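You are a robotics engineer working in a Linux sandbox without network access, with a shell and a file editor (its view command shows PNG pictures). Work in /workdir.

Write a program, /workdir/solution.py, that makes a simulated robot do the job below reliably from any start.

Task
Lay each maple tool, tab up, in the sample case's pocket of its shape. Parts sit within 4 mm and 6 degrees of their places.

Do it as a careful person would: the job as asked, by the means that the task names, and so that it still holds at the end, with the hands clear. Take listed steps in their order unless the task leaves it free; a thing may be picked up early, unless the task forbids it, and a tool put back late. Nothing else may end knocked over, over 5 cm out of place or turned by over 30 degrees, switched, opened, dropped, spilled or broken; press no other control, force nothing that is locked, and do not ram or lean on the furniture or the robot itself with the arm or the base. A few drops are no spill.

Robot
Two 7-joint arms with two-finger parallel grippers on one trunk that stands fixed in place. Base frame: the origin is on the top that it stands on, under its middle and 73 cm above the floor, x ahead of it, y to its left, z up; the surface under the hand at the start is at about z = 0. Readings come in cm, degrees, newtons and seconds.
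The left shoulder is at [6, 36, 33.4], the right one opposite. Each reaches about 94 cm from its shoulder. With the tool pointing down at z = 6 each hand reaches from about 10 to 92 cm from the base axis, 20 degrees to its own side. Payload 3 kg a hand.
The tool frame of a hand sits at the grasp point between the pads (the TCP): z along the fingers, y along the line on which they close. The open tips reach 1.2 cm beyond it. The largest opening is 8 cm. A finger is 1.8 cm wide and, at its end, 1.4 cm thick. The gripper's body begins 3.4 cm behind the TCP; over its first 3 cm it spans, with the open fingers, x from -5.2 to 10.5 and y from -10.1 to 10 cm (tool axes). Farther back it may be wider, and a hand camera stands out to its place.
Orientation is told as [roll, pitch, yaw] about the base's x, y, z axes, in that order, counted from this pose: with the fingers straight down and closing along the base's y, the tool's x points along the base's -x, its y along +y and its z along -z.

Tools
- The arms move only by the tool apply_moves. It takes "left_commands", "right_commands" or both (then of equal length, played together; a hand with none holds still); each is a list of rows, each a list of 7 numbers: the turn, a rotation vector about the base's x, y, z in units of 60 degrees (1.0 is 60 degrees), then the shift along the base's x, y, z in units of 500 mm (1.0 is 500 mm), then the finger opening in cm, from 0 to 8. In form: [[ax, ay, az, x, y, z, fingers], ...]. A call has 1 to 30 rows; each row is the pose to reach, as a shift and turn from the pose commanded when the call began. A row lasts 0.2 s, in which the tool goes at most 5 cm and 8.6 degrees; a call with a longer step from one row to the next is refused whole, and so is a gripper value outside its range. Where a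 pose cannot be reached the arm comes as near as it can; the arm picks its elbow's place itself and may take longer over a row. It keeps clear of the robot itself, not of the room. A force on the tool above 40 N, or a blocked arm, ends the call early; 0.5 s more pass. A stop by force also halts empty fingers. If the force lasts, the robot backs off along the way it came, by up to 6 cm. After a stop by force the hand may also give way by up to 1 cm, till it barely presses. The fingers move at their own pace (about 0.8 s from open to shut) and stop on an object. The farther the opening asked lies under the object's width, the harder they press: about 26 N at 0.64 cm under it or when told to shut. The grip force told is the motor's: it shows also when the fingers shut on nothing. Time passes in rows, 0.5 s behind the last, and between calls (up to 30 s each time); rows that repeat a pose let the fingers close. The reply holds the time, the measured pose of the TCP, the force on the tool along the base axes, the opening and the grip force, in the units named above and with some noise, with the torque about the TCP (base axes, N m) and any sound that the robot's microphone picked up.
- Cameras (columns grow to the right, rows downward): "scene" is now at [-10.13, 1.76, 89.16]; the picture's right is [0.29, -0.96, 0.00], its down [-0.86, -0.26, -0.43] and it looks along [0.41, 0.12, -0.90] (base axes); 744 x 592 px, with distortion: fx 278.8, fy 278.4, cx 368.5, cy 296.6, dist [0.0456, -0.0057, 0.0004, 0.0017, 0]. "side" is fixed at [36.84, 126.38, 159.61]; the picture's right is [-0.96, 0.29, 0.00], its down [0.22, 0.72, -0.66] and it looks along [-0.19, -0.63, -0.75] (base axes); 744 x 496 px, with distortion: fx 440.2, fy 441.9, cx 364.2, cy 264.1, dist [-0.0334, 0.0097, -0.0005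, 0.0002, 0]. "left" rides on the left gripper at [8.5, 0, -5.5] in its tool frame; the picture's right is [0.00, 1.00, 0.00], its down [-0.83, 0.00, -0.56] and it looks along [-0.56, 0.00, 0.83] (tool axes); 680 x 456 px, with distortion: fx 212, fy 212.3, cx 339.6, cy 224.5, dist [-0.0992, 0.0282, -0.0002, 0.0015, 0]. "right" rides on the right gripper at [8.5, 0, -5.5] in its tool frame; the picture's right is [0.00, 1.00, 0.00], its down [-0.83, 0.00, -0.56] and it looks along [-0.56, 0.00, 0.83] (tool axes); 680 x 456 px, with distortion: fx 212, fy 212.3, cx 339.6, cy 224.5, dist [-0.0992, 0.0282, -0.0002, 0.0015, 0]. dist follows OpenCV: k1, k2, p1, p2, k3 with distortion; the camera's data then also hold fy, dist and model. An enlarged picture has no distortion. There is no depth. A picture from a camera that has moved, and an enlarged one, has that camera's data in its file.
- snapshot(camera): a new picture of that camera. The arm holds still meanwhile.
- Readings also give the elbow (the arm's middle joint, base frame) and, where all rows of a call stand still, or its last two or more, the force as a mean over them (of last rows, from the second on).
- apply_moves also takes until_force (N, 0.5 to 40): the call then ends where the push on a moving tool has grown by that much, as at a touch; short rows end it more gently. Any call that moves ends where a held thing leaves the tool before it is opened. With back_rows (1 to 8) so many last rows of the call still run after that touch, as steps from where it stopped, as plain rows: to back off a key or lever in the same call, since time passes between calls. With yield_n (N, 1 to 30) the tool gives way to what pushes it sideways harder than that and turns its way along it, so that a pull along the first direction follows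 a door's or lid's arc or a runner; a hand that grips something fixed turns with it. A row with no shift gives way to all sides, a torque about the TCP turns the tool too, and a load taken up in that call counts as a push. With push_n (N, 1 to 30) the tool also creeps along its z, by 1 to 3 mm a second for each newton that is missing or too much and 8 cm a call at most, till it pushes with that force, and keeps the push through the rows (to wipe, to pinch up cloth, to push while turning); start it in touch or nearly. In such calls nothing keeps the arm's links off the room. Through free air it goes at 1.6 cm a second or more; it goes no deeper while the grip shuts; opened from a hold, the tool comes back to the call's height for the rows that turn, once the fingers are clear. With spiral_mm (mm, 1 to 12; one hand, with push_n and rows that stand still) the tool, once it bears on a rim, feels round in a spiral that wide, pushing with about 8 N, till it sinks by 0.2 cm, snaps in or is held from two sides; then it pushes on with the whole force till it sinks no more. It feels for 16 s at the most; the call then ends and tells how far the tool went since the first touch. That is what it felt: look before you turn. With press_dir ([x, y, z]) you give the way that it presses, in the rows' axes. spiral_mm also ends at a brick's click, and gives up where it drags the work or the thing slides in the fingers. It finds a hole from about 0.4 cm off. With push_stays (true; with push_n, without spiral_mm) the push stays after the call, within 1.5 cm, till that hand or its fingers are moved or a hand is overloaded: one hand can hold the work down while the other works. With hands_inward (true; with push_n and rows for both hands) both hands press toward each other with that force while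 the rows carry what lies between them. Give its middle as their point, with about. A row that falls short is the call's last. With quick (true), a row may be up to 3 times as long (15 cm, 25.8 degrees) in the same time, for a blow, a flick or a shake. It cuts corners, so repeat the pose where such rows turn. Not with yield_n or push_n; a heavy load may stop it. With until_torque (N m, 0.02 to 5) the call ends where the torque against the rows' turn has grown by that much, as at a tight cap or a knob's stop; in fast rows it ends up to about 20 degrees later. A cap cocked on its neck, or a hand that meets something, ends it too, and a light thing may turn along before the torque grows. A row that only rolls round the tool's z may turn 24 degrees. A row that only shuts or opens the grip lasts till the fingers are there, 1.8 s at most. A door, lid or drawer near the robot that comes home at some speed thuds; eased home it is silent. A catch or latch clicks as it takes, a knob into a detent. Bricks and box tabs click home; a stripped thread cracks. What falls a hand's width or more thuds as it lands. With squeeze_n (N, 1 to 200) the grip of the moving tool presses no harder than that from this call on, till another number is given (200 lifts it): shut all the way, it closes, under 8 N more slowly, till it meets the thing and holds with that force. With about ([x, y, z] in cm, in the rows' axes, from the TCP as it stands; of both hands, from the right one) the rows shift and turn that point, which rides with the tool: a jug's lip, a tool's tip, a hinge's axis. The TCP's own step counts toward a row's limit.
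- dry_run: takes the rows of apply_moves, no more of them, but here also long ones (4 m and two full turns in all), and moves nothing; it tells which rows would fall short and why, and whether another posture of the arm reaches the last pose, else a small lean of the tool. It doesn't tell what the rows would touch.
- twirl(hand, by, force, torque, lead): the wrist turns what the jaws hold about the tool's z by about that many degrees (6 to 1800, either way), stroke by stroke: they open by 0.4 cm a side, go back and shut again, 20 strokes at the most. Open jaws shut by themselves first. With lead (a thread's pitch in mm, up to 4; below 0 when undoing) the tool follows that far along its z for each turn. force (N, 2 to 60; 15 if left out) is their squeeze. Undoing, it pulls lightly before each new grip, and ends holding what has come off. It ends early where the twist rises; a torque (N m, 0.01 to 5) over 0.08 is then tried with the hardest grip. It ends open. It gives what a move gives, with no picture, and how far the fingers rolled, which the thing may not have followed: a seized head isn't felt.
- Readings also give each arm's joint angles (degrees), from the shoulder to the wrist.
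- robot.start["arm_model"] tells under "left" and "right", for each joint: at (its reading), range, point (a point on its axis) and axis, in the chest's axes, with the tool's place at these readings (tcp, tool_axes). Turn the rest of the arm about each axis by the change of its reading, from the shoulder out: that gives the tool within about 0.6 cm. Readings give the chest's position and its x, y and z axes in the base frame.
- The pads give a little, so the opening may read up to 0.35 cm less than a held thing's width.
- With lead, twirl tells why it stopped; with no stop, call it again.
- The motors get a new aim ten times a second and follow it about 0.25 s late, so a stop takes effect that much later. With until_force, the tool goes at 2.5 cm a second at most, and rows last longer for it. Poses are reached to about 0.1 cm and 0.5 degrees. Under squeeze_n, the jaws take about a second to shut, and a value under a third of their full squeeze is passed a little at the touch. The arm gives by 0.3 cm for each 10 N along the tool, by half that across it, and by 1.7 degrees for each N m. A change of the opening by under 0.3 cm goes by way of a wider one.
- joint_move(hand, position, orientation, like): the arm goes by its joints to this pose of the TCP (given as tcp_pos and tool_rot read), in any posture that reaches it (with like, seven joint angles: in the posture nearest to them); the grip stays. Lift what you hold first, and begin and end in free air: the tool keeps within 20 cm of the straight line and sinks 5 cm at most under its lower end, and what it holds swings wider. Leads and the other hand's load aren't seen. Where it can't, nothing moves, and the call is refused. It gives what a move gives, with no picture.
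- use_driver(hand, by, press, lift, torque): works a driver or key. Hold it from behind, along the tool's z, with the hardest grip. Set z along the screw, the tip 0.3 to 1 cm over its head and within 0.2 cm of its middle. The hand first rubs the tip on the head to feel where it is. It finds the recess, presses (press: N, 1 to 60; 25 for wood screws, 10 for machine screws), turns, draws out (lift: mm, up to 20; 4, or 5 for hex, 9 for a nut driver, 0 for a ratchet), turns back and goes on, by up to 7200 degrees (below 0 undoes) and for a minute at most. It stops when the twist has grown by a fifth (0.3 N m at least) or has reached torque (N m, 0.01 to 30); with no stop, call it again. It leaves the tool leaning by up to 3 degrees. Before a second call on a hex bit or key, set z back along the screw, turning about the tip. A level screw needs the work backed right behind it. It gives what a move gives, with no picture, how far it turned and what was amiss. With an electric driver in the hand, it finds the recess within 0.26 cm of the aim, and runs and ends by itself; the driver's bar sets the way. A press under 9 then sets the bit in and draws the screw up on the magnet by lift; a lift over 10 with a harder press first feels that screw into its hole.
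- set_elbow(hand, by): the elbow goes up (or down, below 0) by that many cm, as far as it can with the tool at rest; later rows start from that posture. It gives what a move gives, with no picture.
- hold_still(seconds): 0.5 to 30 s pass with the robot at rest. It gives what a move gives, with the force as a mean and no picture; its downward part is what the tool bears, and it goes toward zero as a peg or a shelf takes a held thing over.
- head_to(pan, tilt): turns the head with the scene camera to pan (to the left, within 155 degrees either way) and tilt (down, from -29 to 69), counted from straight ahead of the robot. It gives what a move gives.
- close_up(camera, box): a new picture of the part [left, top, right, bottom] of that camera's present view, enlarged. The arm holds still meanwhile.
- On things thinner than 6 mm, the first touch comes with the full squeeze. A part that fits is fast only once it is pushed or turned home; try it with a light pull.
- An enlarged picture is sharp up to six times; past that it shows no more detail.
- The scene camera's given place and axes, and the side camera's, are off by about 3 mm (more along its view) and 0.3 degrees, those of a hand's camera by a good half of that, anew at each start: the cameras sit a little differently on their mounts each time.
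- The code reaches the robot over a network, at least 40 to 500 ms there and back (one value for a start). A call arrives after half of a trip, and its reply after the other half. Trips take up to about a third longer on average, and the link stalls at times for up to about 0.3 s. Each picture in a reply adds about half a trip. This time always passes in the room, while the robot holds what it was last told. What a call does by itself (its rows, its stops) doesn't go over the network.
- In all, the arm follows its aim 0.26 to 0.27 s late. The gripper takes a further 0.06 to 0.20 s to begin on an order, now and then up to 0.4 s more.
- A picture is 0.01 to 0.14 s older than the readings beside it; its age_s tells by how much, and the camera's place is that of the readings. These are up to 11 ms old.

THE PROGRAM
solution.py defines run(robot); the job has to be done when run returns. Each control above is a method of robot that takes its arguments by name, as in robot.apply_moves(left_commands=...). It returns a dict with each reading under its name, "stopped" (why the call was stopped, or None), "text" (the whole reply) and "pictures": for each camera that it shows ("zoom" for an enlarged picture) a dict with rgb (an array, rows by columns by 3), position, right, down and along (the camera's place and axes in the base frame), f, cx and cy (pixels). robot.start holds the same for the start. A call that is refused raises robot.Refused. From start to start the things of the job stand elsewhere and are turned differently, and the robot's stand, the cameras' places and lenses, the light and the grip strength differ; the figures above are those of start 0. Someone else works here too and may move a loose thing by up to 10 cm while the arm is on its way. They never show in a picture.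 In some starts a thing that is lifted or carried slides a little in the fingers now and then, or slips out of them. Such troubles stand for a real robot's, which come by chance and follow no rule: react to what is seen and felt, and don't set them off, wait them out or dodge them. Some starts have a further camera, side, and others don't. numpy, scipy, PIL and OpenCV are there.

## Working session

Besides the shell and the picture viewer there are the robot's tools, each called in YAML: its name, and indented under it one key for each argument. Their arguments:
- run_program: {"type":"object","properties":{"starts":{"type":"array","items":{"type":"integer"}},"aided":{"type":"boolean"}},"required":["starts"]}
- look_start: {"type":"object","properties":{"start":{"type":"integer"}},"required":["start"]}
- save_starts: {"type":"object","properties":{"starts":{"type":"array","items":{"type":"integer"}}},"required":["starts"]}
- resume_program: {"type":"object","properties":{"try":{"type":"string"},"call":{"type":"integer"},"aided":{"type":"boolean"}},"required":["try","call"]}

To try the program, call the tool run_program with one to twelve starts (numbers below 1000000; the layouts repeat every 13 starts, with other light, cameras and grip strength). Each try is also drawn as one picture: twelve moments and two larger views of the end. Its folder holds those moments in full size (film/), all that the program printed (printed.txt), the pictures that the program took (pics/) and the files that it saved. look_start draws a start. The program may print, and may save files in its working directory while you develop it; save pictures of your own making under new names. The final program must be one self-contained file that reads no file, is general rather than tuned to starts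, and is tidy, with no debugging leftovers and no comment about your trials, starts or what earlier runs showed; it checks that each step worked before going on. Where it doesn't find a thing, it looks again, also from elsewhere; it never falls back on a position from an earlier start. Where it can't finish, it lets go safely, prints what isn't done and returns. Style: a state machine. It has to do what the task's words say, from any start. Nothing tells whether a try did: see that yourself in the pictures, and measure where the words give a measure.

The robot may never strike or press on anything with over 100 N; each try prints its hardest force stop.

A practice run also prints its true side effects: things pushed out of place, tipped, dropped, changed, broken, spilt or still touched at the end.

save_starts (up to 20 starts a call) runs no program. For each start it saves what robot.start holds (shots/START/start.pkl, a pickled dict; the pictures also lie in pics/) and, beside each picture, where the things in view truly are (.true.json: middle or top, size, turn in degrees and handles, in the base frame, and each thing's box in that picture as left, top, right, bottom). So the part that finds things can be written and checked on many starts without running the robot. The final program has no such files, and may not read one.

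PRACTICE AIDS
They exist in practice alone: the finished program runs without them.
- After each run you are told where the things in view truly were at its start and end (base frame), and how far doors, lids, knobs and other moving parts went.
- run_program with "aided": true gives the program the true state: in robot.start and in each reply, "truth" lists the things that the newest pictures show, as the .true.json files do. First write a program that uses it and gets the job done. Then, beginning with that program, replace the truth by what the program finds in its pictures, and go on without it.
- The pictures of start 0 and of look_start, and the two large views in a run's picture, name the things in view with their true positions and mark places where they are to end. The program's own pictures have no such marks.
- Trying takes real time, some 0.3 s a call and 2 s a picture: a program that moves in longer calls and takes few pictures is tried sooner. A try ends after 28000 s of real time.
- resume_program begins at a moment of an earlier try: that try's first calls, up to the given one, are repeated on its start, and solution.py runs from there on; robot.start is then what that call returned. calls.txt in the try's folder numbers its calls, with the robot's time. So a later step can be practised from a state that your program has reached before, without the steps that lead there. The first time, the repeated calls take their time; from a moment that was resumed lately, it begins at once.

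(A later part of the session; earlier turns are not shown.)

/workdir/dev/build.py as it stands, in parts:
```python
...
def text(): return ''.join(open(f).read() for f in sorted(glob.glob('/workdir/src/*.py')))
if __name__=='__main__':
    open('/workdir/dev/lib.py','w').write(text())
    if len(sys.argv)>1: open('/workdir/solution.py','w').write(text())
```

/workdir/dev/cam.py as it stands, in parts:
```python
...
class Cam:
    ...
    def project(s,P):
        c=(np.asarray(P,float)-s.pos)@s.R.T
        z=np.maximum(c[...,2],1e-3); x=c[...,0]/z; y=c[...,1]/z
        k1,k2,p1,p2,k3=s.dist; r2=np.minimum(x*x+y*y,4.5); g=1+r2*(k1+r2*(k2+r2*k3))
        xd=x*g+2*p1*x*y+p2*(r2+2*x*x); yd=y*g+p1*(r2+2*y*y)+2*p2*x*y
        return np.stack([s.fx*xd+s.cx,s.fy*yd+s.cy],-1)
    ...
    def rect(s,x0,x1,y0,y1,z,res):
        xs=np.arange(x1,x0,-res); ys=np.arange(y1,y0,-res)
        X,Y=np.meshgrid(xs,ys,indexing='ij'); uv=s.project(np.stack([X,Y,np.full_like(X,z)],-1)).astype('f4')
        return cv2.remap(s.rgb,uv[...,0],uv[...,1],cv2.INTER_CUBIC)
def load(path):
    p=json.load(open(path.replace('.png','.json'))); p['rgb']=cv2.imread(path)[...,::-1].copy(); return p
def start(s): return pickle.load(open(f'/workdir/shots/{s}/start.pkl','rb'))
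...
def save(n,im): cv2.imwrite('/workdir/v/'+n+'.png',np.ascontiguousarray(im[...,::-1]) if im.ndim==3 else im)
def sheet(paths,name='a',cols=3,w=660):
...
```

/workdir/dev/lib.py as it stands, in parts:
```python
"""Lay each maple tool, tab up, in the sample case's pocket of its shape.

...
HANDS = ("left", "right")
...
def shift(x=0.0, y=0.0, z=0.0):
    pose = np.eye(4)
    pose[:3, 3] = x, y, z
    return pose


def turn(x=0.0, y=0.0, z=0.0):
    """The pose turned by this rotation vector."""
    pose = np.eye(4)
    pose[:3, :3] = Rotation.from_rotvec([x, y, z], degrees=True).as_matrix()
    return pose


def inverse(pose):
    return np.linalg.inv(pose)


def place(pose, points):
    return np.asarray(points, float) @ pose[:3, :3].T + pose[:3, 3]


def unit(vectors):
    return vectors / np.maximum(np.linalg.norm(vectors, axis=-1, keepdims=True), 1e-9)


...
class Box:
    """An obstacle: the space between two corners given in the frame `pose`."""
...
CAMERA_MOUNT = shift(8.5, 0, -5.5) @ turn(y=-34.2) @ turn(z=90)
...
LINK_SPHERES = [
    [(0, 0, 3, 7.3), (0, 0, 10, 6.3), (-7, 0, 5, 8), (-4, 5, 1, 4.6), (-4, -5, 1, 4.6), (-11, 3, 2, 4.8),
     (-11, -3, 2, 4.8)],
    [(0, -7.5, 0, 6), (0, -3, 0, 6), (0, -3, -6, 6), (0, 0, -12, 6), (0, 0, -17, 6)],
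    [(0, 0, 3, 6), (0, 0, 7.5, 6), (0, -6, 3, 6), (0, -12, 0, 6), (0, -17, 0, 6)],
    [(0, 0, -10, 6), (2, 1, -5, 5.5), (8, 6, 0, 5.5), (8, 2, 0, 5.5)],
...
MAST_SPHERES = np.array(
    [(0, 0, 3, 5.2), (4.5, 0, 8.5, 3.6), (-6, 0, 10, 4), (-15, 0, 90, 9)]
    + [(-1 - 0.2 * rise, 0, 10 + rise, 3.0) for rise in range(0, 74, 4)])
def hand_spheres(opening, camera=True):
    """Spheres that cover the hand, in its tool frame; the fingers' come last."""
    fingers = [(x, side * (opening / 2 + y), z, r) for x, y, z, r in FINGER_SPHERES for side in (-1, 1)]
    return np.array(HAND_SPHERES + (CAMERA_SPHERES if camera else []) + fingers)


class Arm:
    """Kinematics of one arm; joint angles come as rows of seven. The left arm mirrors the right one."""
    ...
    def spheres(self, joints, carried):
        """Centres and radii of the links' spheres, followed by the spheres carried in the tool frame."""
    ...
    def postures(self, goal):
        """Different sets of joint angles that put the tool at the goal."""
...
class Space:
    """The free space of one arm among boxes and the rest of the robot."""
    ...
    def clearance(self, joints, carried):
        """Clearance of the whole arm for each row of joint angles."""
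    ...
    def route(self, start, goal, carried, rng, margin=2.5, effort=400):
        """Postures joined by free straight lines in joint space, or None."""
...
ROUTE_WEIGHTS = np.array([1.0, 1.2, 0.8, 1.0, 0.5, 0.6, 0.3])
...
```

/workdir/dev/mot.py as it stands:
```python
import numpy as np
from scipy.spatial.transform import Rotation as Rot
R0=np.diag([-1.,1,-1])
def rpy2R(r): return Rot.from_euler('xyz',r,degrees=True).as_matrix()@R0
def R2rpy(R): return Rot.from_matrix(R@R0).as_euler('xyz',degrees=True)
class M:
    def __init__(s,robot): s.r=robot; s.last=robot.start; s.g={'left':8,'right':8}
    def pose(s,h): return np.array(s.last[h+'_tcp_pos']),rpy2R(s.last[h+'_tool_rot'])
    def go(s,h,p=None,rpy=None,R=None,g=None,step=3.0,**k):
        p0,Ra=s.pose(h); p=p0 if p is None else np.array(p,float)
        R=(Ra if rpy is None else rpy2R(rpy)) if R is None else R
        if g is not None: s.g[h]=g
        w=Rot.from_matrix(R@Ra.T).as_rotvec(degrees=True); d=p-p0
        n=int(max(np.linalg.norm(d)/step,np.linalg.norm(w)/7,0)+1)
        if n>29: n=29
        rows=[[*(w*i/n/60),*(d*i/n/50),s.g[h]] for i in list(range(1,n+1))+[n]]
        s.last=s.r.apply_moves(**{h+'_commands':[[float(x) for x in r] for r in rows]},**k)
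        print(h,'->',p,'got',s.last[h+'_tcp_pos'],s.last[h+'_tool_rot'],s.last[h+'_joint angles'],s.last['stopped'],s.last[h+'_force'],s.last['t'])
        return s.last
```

```bash
cd /workdir; cat > solution.py <<'E'
import sys,pickle,time; sys.path.insert(0,'/workdir/dev')
from lib import *
from cam import Cam
from mot import rpy2R,R2rpy
np.set_printoptions(precision=1,suppress=True,linewidth=150)
def run(robot):
    rng=np.random.default_rng(0)
    st={'r':robot.start}; arms={h:Arm(h) for h in HANDS}
    T={t['name']:t for t in robot.start['truth']}
    C=shift(*T['sample case']['centre'][:2]); L=C@shift(13.5,0,6.5)@turn(y=12)
    boxes=[Box(C,[-16,-18,0],[13.1,18,6.4]),Box(L,[0,-18,0],[4.4,18,27]),Box(C,[45,-300,0],[60,300,200]),Box(C,[17,-70,0],[45,-12,27])]
    HS=hand_spheres(8)
    def q(h): return np.array(st['r'][h+'_joint angles'])
    def space(h):
        o=HANDS[1-HANDS.index(h)];c,r=arms[o].spheres(q(o),HS)
        return Space(arms[h],boxes,np.vstack([np.c_[c[0],r],MAST_SPHERES,np.c_[place(arms[h].base,np.array(LINK_SPHERES[0])[:,:3]),np.array(LINK_SPHERES[0])[:,3]]]))
    def go(h,g):
        path=space(h).route(q(h),g,HS,rng)
        for a,b in zip(path,path[1:]):
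            n=int(np.abs((b-a)*ROUTE_WEIGHTS).max()/60)+1
            for x in np.linspace(a,b,n+1)[1:]:
                P=arms[h].tcp(x)
                st['r']=robot.joint_move(hand=h,position=P[:3,3].tolist(),orientation=R2rpy(P[:3,:3]).tolist(),like=x.tolist())
                e=q(h)-x
                if np.abs(e).max()>3 or st['r']['stopped']: print('JM',x,e,st['r']['stopped'])
    out=[]
    def view(h,P,dist,el,az,rad,tag,rolls=range(0,360,30),pitch=20):
        eye=P+dist*np.array([np.cos(np.radians(el))*np.cos(np.radians(az)),np.cos(np.radians(el))*np.sin(np.radians(az)),np.sin(np.radians(el))])
        sp=space(h);best=None
        for roll in rolls:
            cam=shift(*eye)@turn(z=az)@turn(y=-el-90)@turn(z=roll)@turn(x=-pitch)
            tcp=cam@inverse(CAMERA_MOUNT);Q=arms[h].postures(tcp)
            if len(Q)==0: continue
            cl=sp.clearance(Q,HS)
            for x,c in zip(Q,cl):
                cost=np.linalg.norm((x-q(h))*ROUTE_WEIGHTS)+abs(x[2])*.5+abs(x[4])*.3
                if c>2.5 and(best is None or cost<best[0]): best=(cost,x)
        if best is None: print('no view',tag,el,az);return
        try: go(h,best[1])
        except robot.Refused as e: print('REF',e,best[1]);return
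        st['r']=r=robot.hold_still(seconds=0.5)
        tcp=shift(*r[h+'_tcp_pos']);tcp[:3,:3]=rpy2R(r[h+'_tool_rot']);K=tcp@CAMERA_MOUNT
        c=Cam(dict(robot.start['pictures'][h],position=K[:3,3],right=K[:3,0],down=K[:3,1],along=K[:3,2]))
        uv=c.project(P);w=rad*212/dist*1.15
        z=robot.close_up(camera=h,box=[max(0,int(uv[0]-w)),max(0,int(uv[1]-w)),min(680,int(uv[0]+w)),min(456,int(uv[1]+w))])
        out.append(dict(tag=tag,hand=h,pic=z['pictures']['zoom'],tcp=tcp,q=q(h),el=el,az=az))
    PARK=np.array([-80,-15,0,125,0,70,0.])
    for h in HANDS: go(h,PARK)
    robot.snapshot(camera='scene')
    for h in HANDS:
        P=place(C,[0,0,5.5])
        for el,az,rolls in((90,0,[90]),(90,0,[0]),(90,0,[180]),(90,0,[270]),(55,180,range(0,360,30)),(55,90,range(0,360,30)),(55,-90,range(0,360,30))):
            view(h,P+[-3,0,0],27,el,az,18,'case',rolls)
        for d in ((6,9),(6,-9),(-6,9),(-6,-9)):
            view(h,P+[*d,0],20,90,0,9,'caseq')
        for n,t in T.items():
            if n.startswith('maple') and (t['centre'][1]>0)==(h=='left'):
                P=np.array(t['centre'])
                view(h,P,26,90,0,t['size'][0]/2+.5,n)
                for az in (45,135,225,315): view(h,P,24,58,t['yaw']+az,t['size'][0]/2+.5,n)
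        go(h,PARK)
    pickle.dump((T,out),open('out.pkl','wb'))
    for pan in (-100,100):
        robot.head_to(pan=pan,tilt=45);robot.snapshot(camera='scene')
E
```

```text
(no output)
```

run_program:
  starts: [4]
  aided: true

```text
start 4: the program ran to its end; ended at 319 s after 222 calls; force stops 0; side effects: none; picture: runs/007_start4/film.png
truly, at the start (base frame, cm): maple open spanner middle [22.8, -35.2, 1.8], turned -91.0 degrees; maple mallet middle [12.2, 5.9, 1.8], turned 81.0 degrees; maple stubby driver middle [11.8, -21.8, 1.8], turned 123.0 degrees; maple tape measure middle [20.9, 27.6, 1.8], turned 15.0 degrees; maple pliers middle [30.0, -29.2, 1.8], turned -95.0 degrees; maple ring spanner middle [49.2, 31.6, 1.8], turned -59.0 degrees; maple plumb bob middle [30.4, 39.2, 1.8], turned 46.0 degrees; maple dusting brush middle [44.3, -31.9, 1.8], turned -9.0 degrees; maple magnifier middle [47.3, -42.1, 1.8], turned 33.0 degrees; maple clamp middle [26.2, 49.3, 1.8], turned -84.0 degrees; maple try square middle [39.9, 31.0, 1.8], turned -84.0 degrees; maple angle key middle [33.6, -50.9, 1.8], turned 121.0 degrees; maple pocket level middle [54.0, 46.3, 1.8], turned -119.0 degrees; sample case lid middle [51.9, 0.0, 18.5], turned to 102.0 degrees (shut 0.0, open 102.0); sample case middle [32.5, 0.0, 3.2], turned -90.0 degrees; sample case latch middle [17.9, 0.0, 3.7], turned to 125.0 degrees (shut 0.0, open 125.0)
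truly, at the end (base frame, cm): maple open spanner middle [22.8, -35.2, 1.8], turned -91.0 degrees; maple mallet middle [12.2, 5.9, 1.8], turned 81.0 degrees; maple stubby driver middle [11.8, -21.8, 1.8], turned 123.0 degrees; maple tape measure middle [20.9, 27.6, 1.8], turned 15.0 degrees; maple pliers middle [30.0, -29.2, 1.8], turned -95.0 degrees; maple ring spanner middle [49.2, 31.6, 1.8], turned -59.0 degrees; maple plumb bob middle [30.4, 39.2, 1.8], turned 46.0 degrees; maple dusting brush middle [44.3, -31.9, 1.8], turned -9.0 degrees; maple magnifier middle [47.3, -42.1, 1.8], turned 33.0 degrees; maple clamp middle [26.2, 49.3, 1.8], turned -84.0 degrees; maple try square middle [39.9, 31.0, 1.8], turned -84.0 degrees; maple angle key middle [33.6, -50.9, 1.8], turned 121.0 degrees; maple pocket level middle [54.0, 46.3, 1.8], turned -119.0 degrees
truly, parts that move: sample case lid turns from 0 (shut) to 102 (open) degrees: 102 at the start, 102 to 102 on the way, 102 at the end; sample case latch turns from 0 (shut) to 125 (open) degrees: 125 at the start, 125 to 125 on the way, 125 at the end
JM [-80. -15.   0. 125.   0.  70.   0.] [ 3.1  0.1 -2.9 -0.1 -0.6  0.2  0.4] None
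JM [-80. -15.   0. 125.   0.  70.   0.] [ 3.1 -0.1 -2.9  0.  -0.9  0.   0.5] None
JM [ 60.1   2.6   3.3 125.9  -7.2  64.4 -22.7] [-7.9  0.   7.9 -0.  -0.2  0.1  0.2] None
JM [ 75.4 -12.3  -1.6 146.3 -31.4  51.2  67.1] [-4.6 -0.   4.6  0.2  0.8 -0.6 -0.7] None
JM [ 55.4  -1.1  -3.4 144.1 -19.2  44.  -53.3] [ 4.6  0.  -4.6 -0.1 -0.   0.2 -0. ] None
JM [ 67.    6.4  -5.  137.3 -23.2  31.7 -98.6] [-4.5  0.1  4.5 -0.3 -1.4  0.5  0.9] None
JM [ 69.8   8.1   6.7 132.2 -20.5  45.7 -58.3] [-3.1  0.2  3.3 -0.2 -0.6  0.4  0.1] None
JM [ 73.3 -10.8   0.5 149.5   4.2  55.2  10.9] [-3.7 -0.2  3.7  0.2  0.7 -0.4 -0.6] None
no view maple mallet 58 126.0
no view maple mallet 58 216.0
JM [ 52.2   5.2   3.8 139.3  16.2  67.9  85.7] [ 4.6 -0.1 -4.6 -0.   0.3  0.1 -0.1] None
JM [ 35.5   0.1   5.5 152.2  40.1  59.4 -17.3] [ 10.1   0.2 -10.1  -0.2  -0.2   0.1   0. ] None
no view maple tape measure 58 150.0
no view maple ring spanner 58 256.0
no view maple plumb bob 58 181.0
no view maple clamp 58 231.0
no view maple try square 58 -39.0
JM [-24.7  -3.7   2.7 151.8  33.1  58.5  98.7] [ 7.8 -0.  -7.8  0.  -0.6 -0.3  0.7] None
JM [  2.8  -2.5  43.4 131.8  13.6  60.7  38.2] [ 4.4 -0.  -4.5  0.3 -0.1 -0.5 -0. ] None
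JM [ 22.8   3.4  41.  125.9  -9.3  64.7 -21. ] [-5.5  0.4  5.7 -0.1 -0.7  0.2  0.6] None
JM [ 75.4 -12.3  -1.6 146.3 -31.4  51.2  67.1] [-4.8 -0.   4.8  0.   1.2 -0.3 -0.8] None
JM [  52.8    1.6    4.3  146.3  -19.    20.4 -135.8] [-6.4  0.1  6.3 -0.2 -0.3  0.3 -0.1] None
JM [ 59.2 -10.7   7.4 154.6 -14.2  45.3 -42.8] [-3.3 -0.   3.5 -0.   0.8 -0.1 -0.4] None
no view maple open spanner 58 134.0
no view maple open spanner 58 224.0
no view maple stubby driver 90 0
REF it found no way there; nothing moved [ 97.8 -10.9  40.5 168.4 -18.2  61.6 -18. ]
no view maple stubby driver 58 258.0
JM [ -5.5  -5.6 -22.2 158.4  27.2  62.1  66. ] [-3.2  0.1  3.3  0.   0.3 -0.1 -0.2] None
no view maple pliers 58 220.0
no view maple dusting brush 58 36.0
JM [  -6.   -19.6   -5.   170.  -115.2   -8.    13.4] [-0.4 -0.6 -0.2  1.   3.1  0.  -3.3] None
no view maple dusting brush 58 306.0
no view maple magnifier 90 0
no view maple magnifier 58 78.0
no view maple magnifier 58 258.0
no view maple magnifier 58 348.0
no view maple angle key 58 166.0
no view maple angle key 58 346.0
```

```bash
cd /workdir; cat runs/007*/printed.txt | cut -c1-200 | head -70
```

```text
JM [-80. -15.   0. 125.   0.  70.   0.] [ 3.1  0.1 -2.9 -0.1 -0.6  0.2  0.4] None
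JM [-80. -15.   0. 125.   0.  70.   0.] [ 3.1 -0.1 -2.9  0.  -0.9  0.   0.5] None
JM [ 60.1   2.6   3.3 125.9  -7.2  64.4 -22.7] [-7.9  0.   7.9 -0.  -0.2  0.1  0.2] None
JM [ 75.4 -12.3  -1.6 146.3 -31.4  51.2  67.1] [-4.6 -0.   4.6  0.2  0.8 -0.6 -0.7] None
JM [ 55.4  -1.1  -3.4 144.1 -19.2  44.  -53.3] [ 4.6  0.  -4.6 -0.1 -0.   0.2 -0. ] None
JM [ 67.    6.4  -5.  137.3 -23.2  31.7 -98.6] [-4.5  0.1  4.5 -0.3 -1.4  0.5  0.9] None
JM [ 69.8   8.1   6.7 132.2 -20.5  45.7 -58.3] [-3.1  0.2  3.3 -0.2 -0.6  0.4  0.1] None
JM [ 73.3 -10.8   0.5 149.5   4.2  55.2  10.9] [-3.7 -0.2  3.7  0.2  0.7 -0.4 -0.6] None
no view maple mallet 58 126.0
no view maple mallet 58 216.0
JM [ 52.2   5.2   3.8 139.3  16.2  67.9  85.7] [ 4.6 -0.1 -4.6 -0.   0.3  0.1 -0.1] None
JM [ 35.5   0.1   5.5 152.2  40.1  59.4 -17.3] [ 10.1   0.2 -10.1  -0.2  -0.2   0.1   0. ] None
no view maple tape measure 58 150.0
no view maple ring spanner 58 256.0
no view maple plumb bob 58 181.0
no view maple clamp 58 231.0
no view maple try square 58 -39.0
JM [-24.7  -3.7   2.7 151.8  33.1  58.5  98.7] [ 7.8 -0.  -7.8  0.  -0.6 -0.3  0.7] None
JM [  2.8  -2.5  43.4 131.8  13.6  60.7  38.2] [ 4.4 -0.  -4.5  0.3 -0.1 -0.5 -0. ] None
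JM [ 22.8   3.4  41.  125.9  -9.3  64.7 -21. ] [-5.5  0.4  5.7 -0.1 -0.7  0.2  0.6] None
JM [ 75.4 -12.3  -1.6 146.3 -31.4  51.2  67.1] [-4.8 -0.   4.8  0.   1.2 -0.3 -0.8] None
JM [  52.8    1.6    4.3  146.3  -19.    20.4 -135.8] [-6.4  0.1  6.3 -0.2 -0.3  0.3 -0.1] None
JM [ 59.2 -10.7   7.4 154.6 -14.2  45.3 -42.8] [-3.3 -0.   3.5 -0.   0.8 -0.1 -0.4] None
no view maple open spanner 58 134.0
no view maple open spanner 58 224.0
no view maple stubby driver 90 0
REF it found no way there; nothing moved [ 97.8 -10.9  40.5 168.4 -18.2  61.6 -18. ]
no view maple stubby driver 58 258.0
JM [ -5.5  -5.6 -22.2 158.4  27.2  62.1  66. ] [-3.2  0.1  3.3  0.   0.3 -0.1 -0.2] None
no view maple pliers 58 220.0
no view maple dusting brush 58 36.0
JM [  -6.   -19.6   -5.   170.  -115.2   -8.    13.4] [-0.4 -0.6 -0.2  1.   3.1  0.  -3.3] None
no view maple dusting brush 58 306.0
no view maple magnifier 90 0
no view maple magnifier 58 78.0
no view maple magnifier 58 258.0
no view maple magnifier 58 348.0
no view maple angle key 58 166.0
no view maple angle key 58 346.0
```

```bash
cd /workdir/dev; python3 - <<'E'
from cam import *
T,out=pickle.load(open('../runs/007_start4/out.pkl','rb'))
print(len(out),[(i,o['tag'][-8:]) for i,o in enumerate(out)])
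sheet([o['pic']['rgb'] for o in out if o['tag'].startswith('case')][:11]+[sorted(glob.glob('../runs/007_start4/pics/*scene.png'))[1]],cols=4,w=500)
sheet([o['pic']['rgb'] for o in out if o['tag'].startswith('maple') and o['el']==90]+sorted(glob.glob('../runs/007_start4/pics/*scene.png'))[2:],'b',cols=4,w=500)
E
```

```text
66 [(0, 'case'), (1, 'case'), (2, 'case'), (3, 'case'), (4, 'case'), (5, 'case'), (6, 'case'), (7, 'caseq'), (8, 'caseq'), (9, 'caseq'), (10, 'caseq'), (11, 'e mallet'), (12, 'e mallet'), (13, 'e mallet'), (14, ' measure'), (15, ' measure'), (16, ' measure'), (17, ' measure'), (18, ' spanner'), (19, ' spanner'), (20, ' spanner'), (21, ' spanner'), (22, 'lumb bob'), (23, 'lumb bob'), (24, 'lumb bob'), (25, 'lumb bob'), (26, 'le clamp'), (27, 'le clamp'), (28, 'le clamp'), (29, 'le clamp'), (30, 'y square'), (31, 'y square'), (32, 'y square'), (33, 'y square'), (34, 'et level'), (35, 'et level'), (36, 'et level'), (37, 'et level'), (38, 'et level'), (39, 'case'), (40, 'case'), (41, 'case'), (42, 'case'), (43, 'case'), (44, 'case'), (45, 'case'), (46, 'caseq'), (47, 'caseq'), (48, 'caseq'), (49, 'caseq'), (50, ' spanner'), (51, ' spanner'), (52, ' spanner'), (53, 'y driver'), (54, 'y driver'), (55, 'e pliers'), (56, 'e pliers'), (57, 'e pliers'), (58, 'e pliers'), (59, 'ng brush'), (60, 'ng brush'), (61, 'ng brush'), (62, 'agnifier'), (63, 'ngle key'), (64, 'ngle key'), (65, 'ngle key')]
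```

View /workdir/v/a.png

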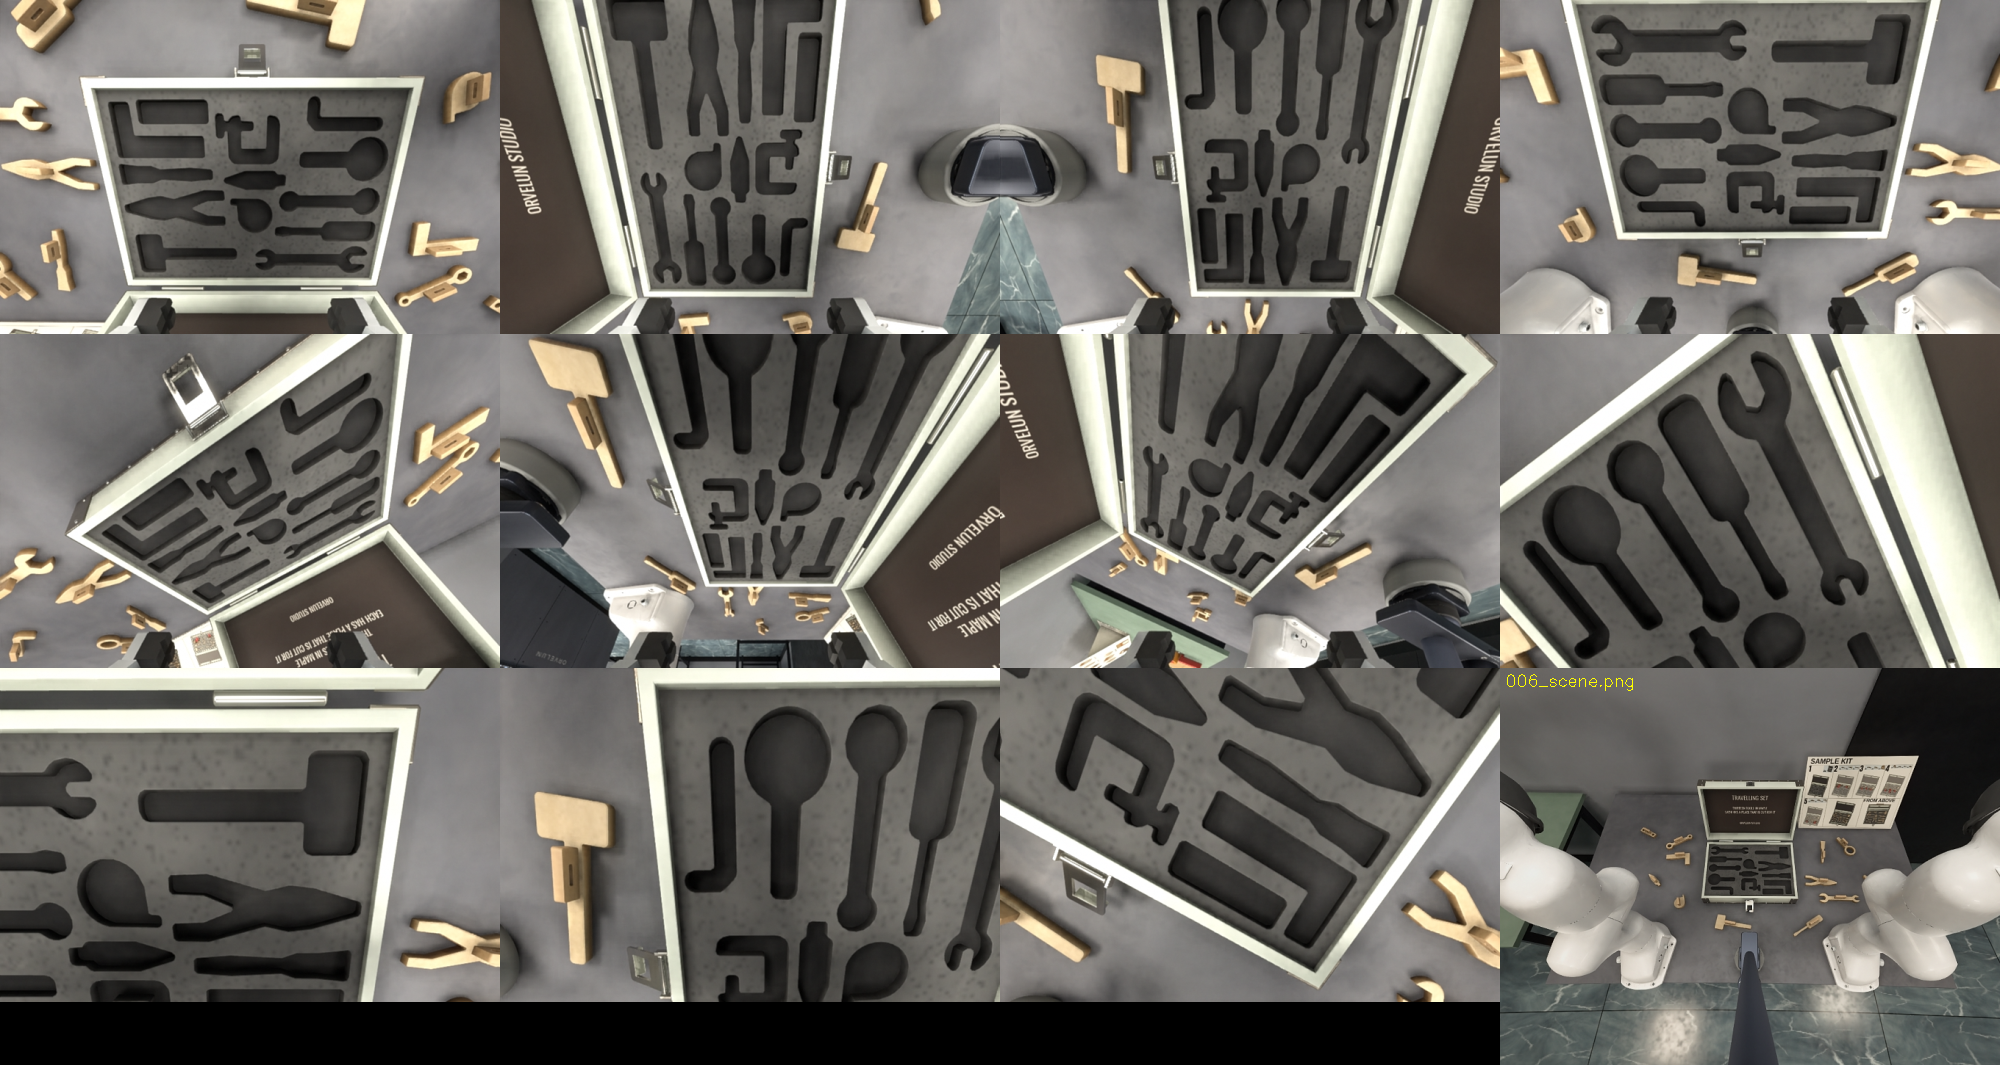

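View /workdir/v/b.png

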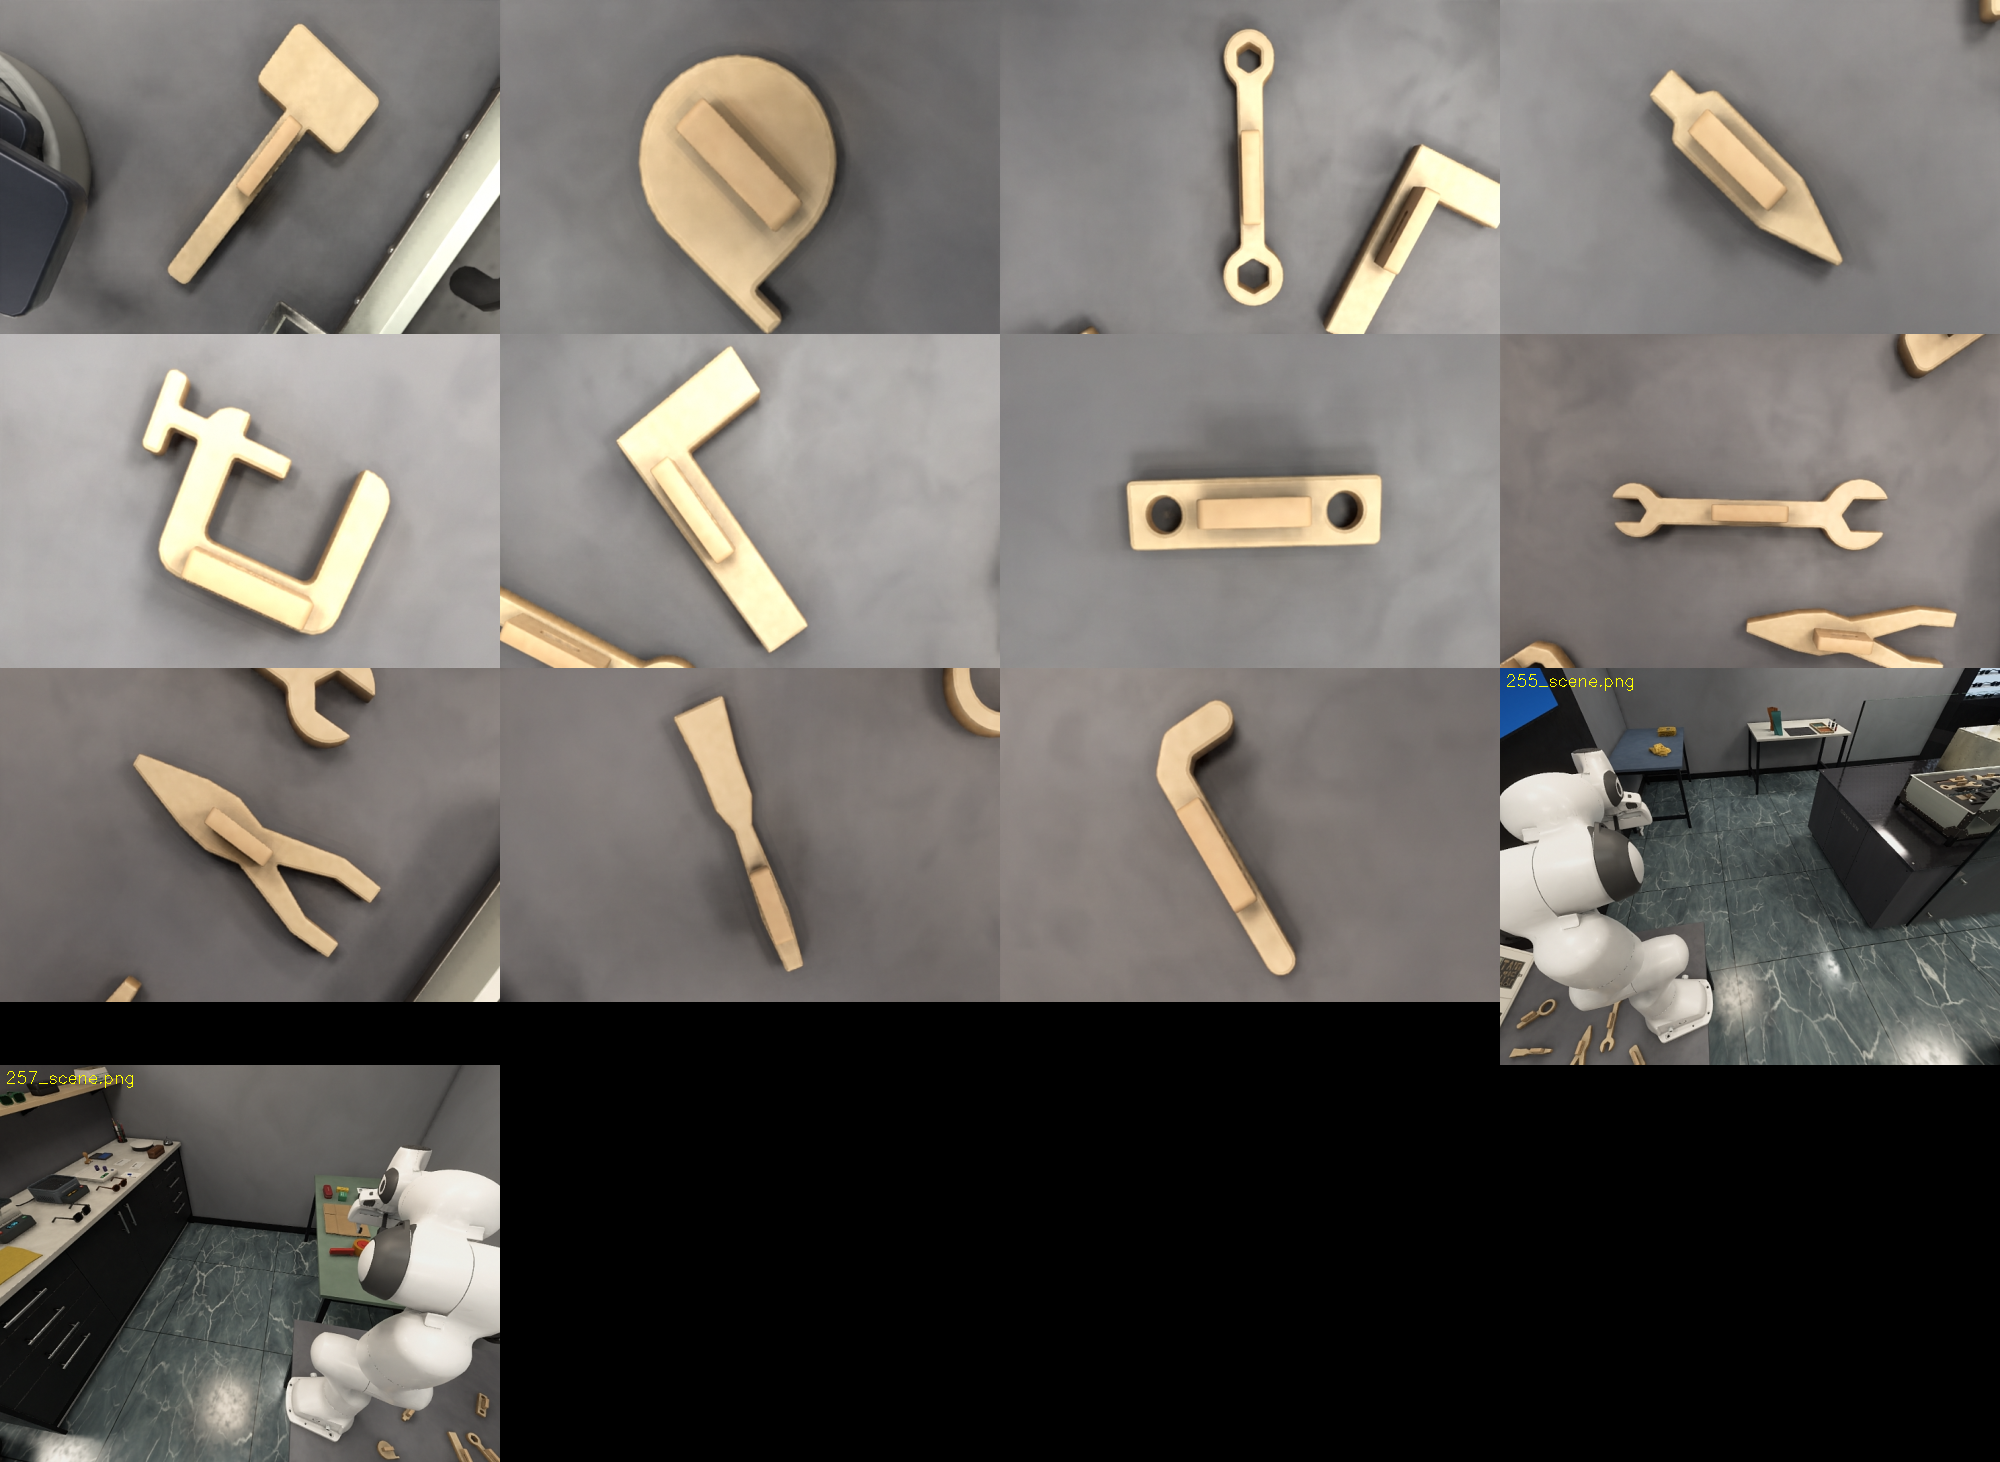

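```bash
cd /workdir/dev; cat > calib.py <<'E'
from cam import *
from lib import *
from scipy.ndimage import gaussian_filter1d
from scipy.optimize import least_squares
np.set_printoptions(precision=3,suppress=True,linewidth=150)
T,out=pickle.load(open('../runs/007_start4/out.pkl','rb'))
def corrected(pic,e):
    c=Cam(pic); c.pos=c.pos+e[:3]@c.R; c.R=Rotation.from_rotvec(e[3:],degrees=True).as_matrix().T@c.R; return c
def resample(P,step):
    P=np.vstack([P,P[:1]]);s=np.r_[0,np.cumsum(np.linalg.norm(np.diff(P,axis=0),axis=1))]
    t=np.linspace(0,s[-1],int(s[-1]/step),endpoint=False);return np.c_[np.interp(t,s,P[:,0]),np.interp(t,s,P[:,1])]
def edges(sig,uv,n,reach):
    st=np.arange(-reach,reach+.1,.5);S=uv[:,None]+n[:,None]*st[:,None]
    pr=map_coordinates(sig,[S[...,1],S[...,0]],order=1,mode='nearest');g=-gaussian_filter1d(pr,2.0,axis=1,order=1,mode='nearest')
    i=g[:,1:-1].argmax(1)+1;k=np.arange(len(i));a,b,c=g[k,i-1],g[k,i],g[k,i+1]
    return st[i]+.25*np.clip((a-c)/(a-2*b+c-1e-9),-2,2),b
RES=.02
def mosaic(cams,z):
    ims=[]
    for c in cams:
        g=c.rect(32.5-13,32.5+13,-18,18,z,RES).astype('f4').mean(2)
        cc=Cam.__new__(Cam);cc.__dict__=dict(c.__dict__);cc.rgb=np.ones(c.rgb.shape[:2],'f4')
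        ok=cv2.erode((cc.rect(32.5-13,32.5+13,-18,18,z,RES)>.99).astype('u1'),np.ones((15,15)))>0
        ims.append(np.where(ok,g,np.nan))
    return np.array(ims)
def pattern(g):
    top=cv2.GaussianBlur(cv2.morphologyEx(cv2.resize(cv2.medianBlur(g.astype('u1'),15),None,fx=.2,fy=.2)[10:-10,10:-10],cv2.MORPH_CLOSE,np.ones((55,55))),(0,0),10)
    top=cv2.resize(cv2.copyMakeBorder(top,10,10,10,10,cv2.BORDER_REPLICATE),g.shape[::-1])
    m=(cv2.GaussianBlur(g,(0,0),2)<.72*top).astype('u1');m[:55]=0;m[-55:]=0;m[:,:55]=0;m[:,-55:]=0
    cs,_=cv2.findContours(m,cv2.RETR_EXTERNAL,cv2.CHAIN_APPROX_NONE);o=[]
    for c in cs:
        if cv2.contourArea(c)*RES**2>4:
            c=c[:,0].astype(float);P=np.c_[13-c[:,1]*RES,18-c[:,0]*RES];P=gaussian_filter1d(P,3,axis=0,mode='wrap');P=resample(P,.05)
            if (P[:,0]*np.roll(P[:,1],-1)-P[:,1]*np.roll(P[:,0],-1)).sum()<0:P=P[::-1]
            o.append(P)
    return o,m
def normals(P,k=3):
    t=unit(np.roll(P,-k,0)-np.roll(P,k,0));return np.c_[t[:,1],-t[:,0]]
if __name__=='__main__':
    V=[o for o in out if o['tag'].startswith('case')]
    x=np.zeros(18);x[12]=5.4
    E=lambda x,h:x[:6] if h=='left' else x[6:12]
    g=np.nan_to_num(mosaic([Cam(V[0]['pic'])],x[12])[0],nan=100)
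    pk,m=pattern(g);print(len(pk));save('b',m*255)
    sigs=[-cv2.GaussianBlur(np.log(o['pic']['rgb'].astype('f4').mean(2)+10),(0,0),.7) for o in V]
    for outer in range(4):
        P=np.vstack([p[::5] for p in pk]);N=np.vstack([normals(p)[::5] for p in pk])
        def world(x,P):
            return place(shift(32.5+x[13],x[14],x[12])@turn(z=x[15]),np.c_[P*(1+x[16]/100),np.zeros(len(P))])
        for reach in (10,6,4,3):
            obs=[]
            for o,sg in zip(V,sigs):
                c=corrected(o['pic'],E(x,o['hand']));uv=c.project(world(x,P));t=c.project(world(x,P+.05*np.c_[-N[:,1],N[:,0]]))-uv
                n=unit(np.c_[-t[:,1],t[:,0]]);n*=np.sign((n*(c.project(world(x,P+.05*N))-uv)).sum(1))[:,None]
                d,s=edges(sg,uv,n,reach);ok=(s>.03)&(uv>8).all(1)&(uv<[672,447]).all(1)
                obs.append((ok,(uv+n*d[:,None])[ok],n[ok]))
            def res(x):
                return [((corrected(o['pic'],E(x,o['hand'])).project(world(x,P[ok]+x[17]*N[ok]))-e)*n).sum(1) for o,(ok,e,n) in zip(V,obs)]
            x=least_squares(lambda x:np.concatenate(res(x)),x,loss='soft_l1',f_scale=.5,diff_step=None,x_scale=1).x
        print(x,np.array([np.median(np.abs(r)) for r in res(x)]))
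        # rebuild the pattern from all views
        new=[]
        for p in pk:
            W=world(x,p);n2=normals(p,4);D=[]
            for o,sg in zip(V,sigs):
                c=corrected(o['pic'],E(x,o['hand']));uv=c.project(W);t=c.project(world(x,p+.05*n2))-uv;sc=np.linalg.norm(t,axis=1)/.05
                d,s=edges(sg,uv,unit(t),4);D.append(np.where((s>.03)&(uv>8).all(1)&(uv<[672,447]).all(1),d/sc,np.nan))
            d=gaussian_filter1d(np.nan_to_num(np.nanmedian(D,0)),1.5,mode='wrap')
            new.append(resample(gaussian_filter1d(W[:,:2]-[32.5,0]+n2*d[:,None],1,axis=0,mode='wrap'),.05))
        pk=new;x[13:]=0
    pickle.dump((x,pk),open('calib.pkl','wb'))
    g=np.nanmedian(mosaic([corrected(o['pic'],E(x,o['hand'])) for o in V if o['el']==90],x[12]),0)
    im=np.dstack([np.clip(g*1.8,0,255).astype('u1')]*3)
    for p in pk: cv2.polylines(im,[(np.c_[18-p[:,1],13-p[:,0]]/RES).round().astype('i4')],True,(255,0,0),1)
    save('a',im)
E
python3 calib.py
```

```text
12
[ 0.05   0.079 -0.558 -0.038 -0.123  0.096  0.033 -0.212  0.236 -0.002  0.222 -0.074  5.838 -0.092 -0.009 -0.116  0.464 -0.004] [0.273 0.237 0.293 0.254 0.361 0.288 0.269 0.336 0.326 0.449 0.388 0.278 0.301 0.221 0.278 0.231 0.262 0.247 0.377 0.361 0.341 0.396]
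[ 0.044  0.087 -0.545 -0.009 -0.114  0.098  0.032 -0.211  0.252  0.015  0.225 -0.077  5.822  0.002 -0.003  0.003  0.047  0.004] [0.21  0.151 0.196 0.136 0.273 0.148 0.182 0.161 0.263 0.277 0.285 0.183 0.248 0.14  0.138 0.221 0.189 0.2   0.26  0.284 0.255 0.306]
[ 0.045  0.085 -0.547 -0.015 -0.116  0.098  0.031 -0.211  0.252  0.016  0.225 -0.077  5.822  0.002 -0.003  0.001  0.035  0.004] [0.211 0.147 0.186 0.142 0.271 0.147 0.187 0.169 0.26  0.285 0.291 0.186 0.241 0.14  0.14  0.216 0.184 0.199 0.265 0.288 0.264 0.318]
[ 0.045  0.084 -0.547 -0.018 -0.115  0.097  0.031 -0.211  0.252  0.015  0.226 -0.077  5.821  0.002 -0.003  0.001  0.031  0.004] [0.213 0.146 0.191 0.144 0.27  0.151 0.187 0.17  0.262 0.28  0.297 0.184 0.242 0.14  0.141 0.214 0.186 0.202 0.263 0.285 0.264 0.322]/workdir/dev/calib.py:68: RuntimeWarning: All-NaN slice encountered
  d=gaussian_filter1d(np.nan_to_num(np.nanmedian(D,0)),1.5,mode='wrap')
```

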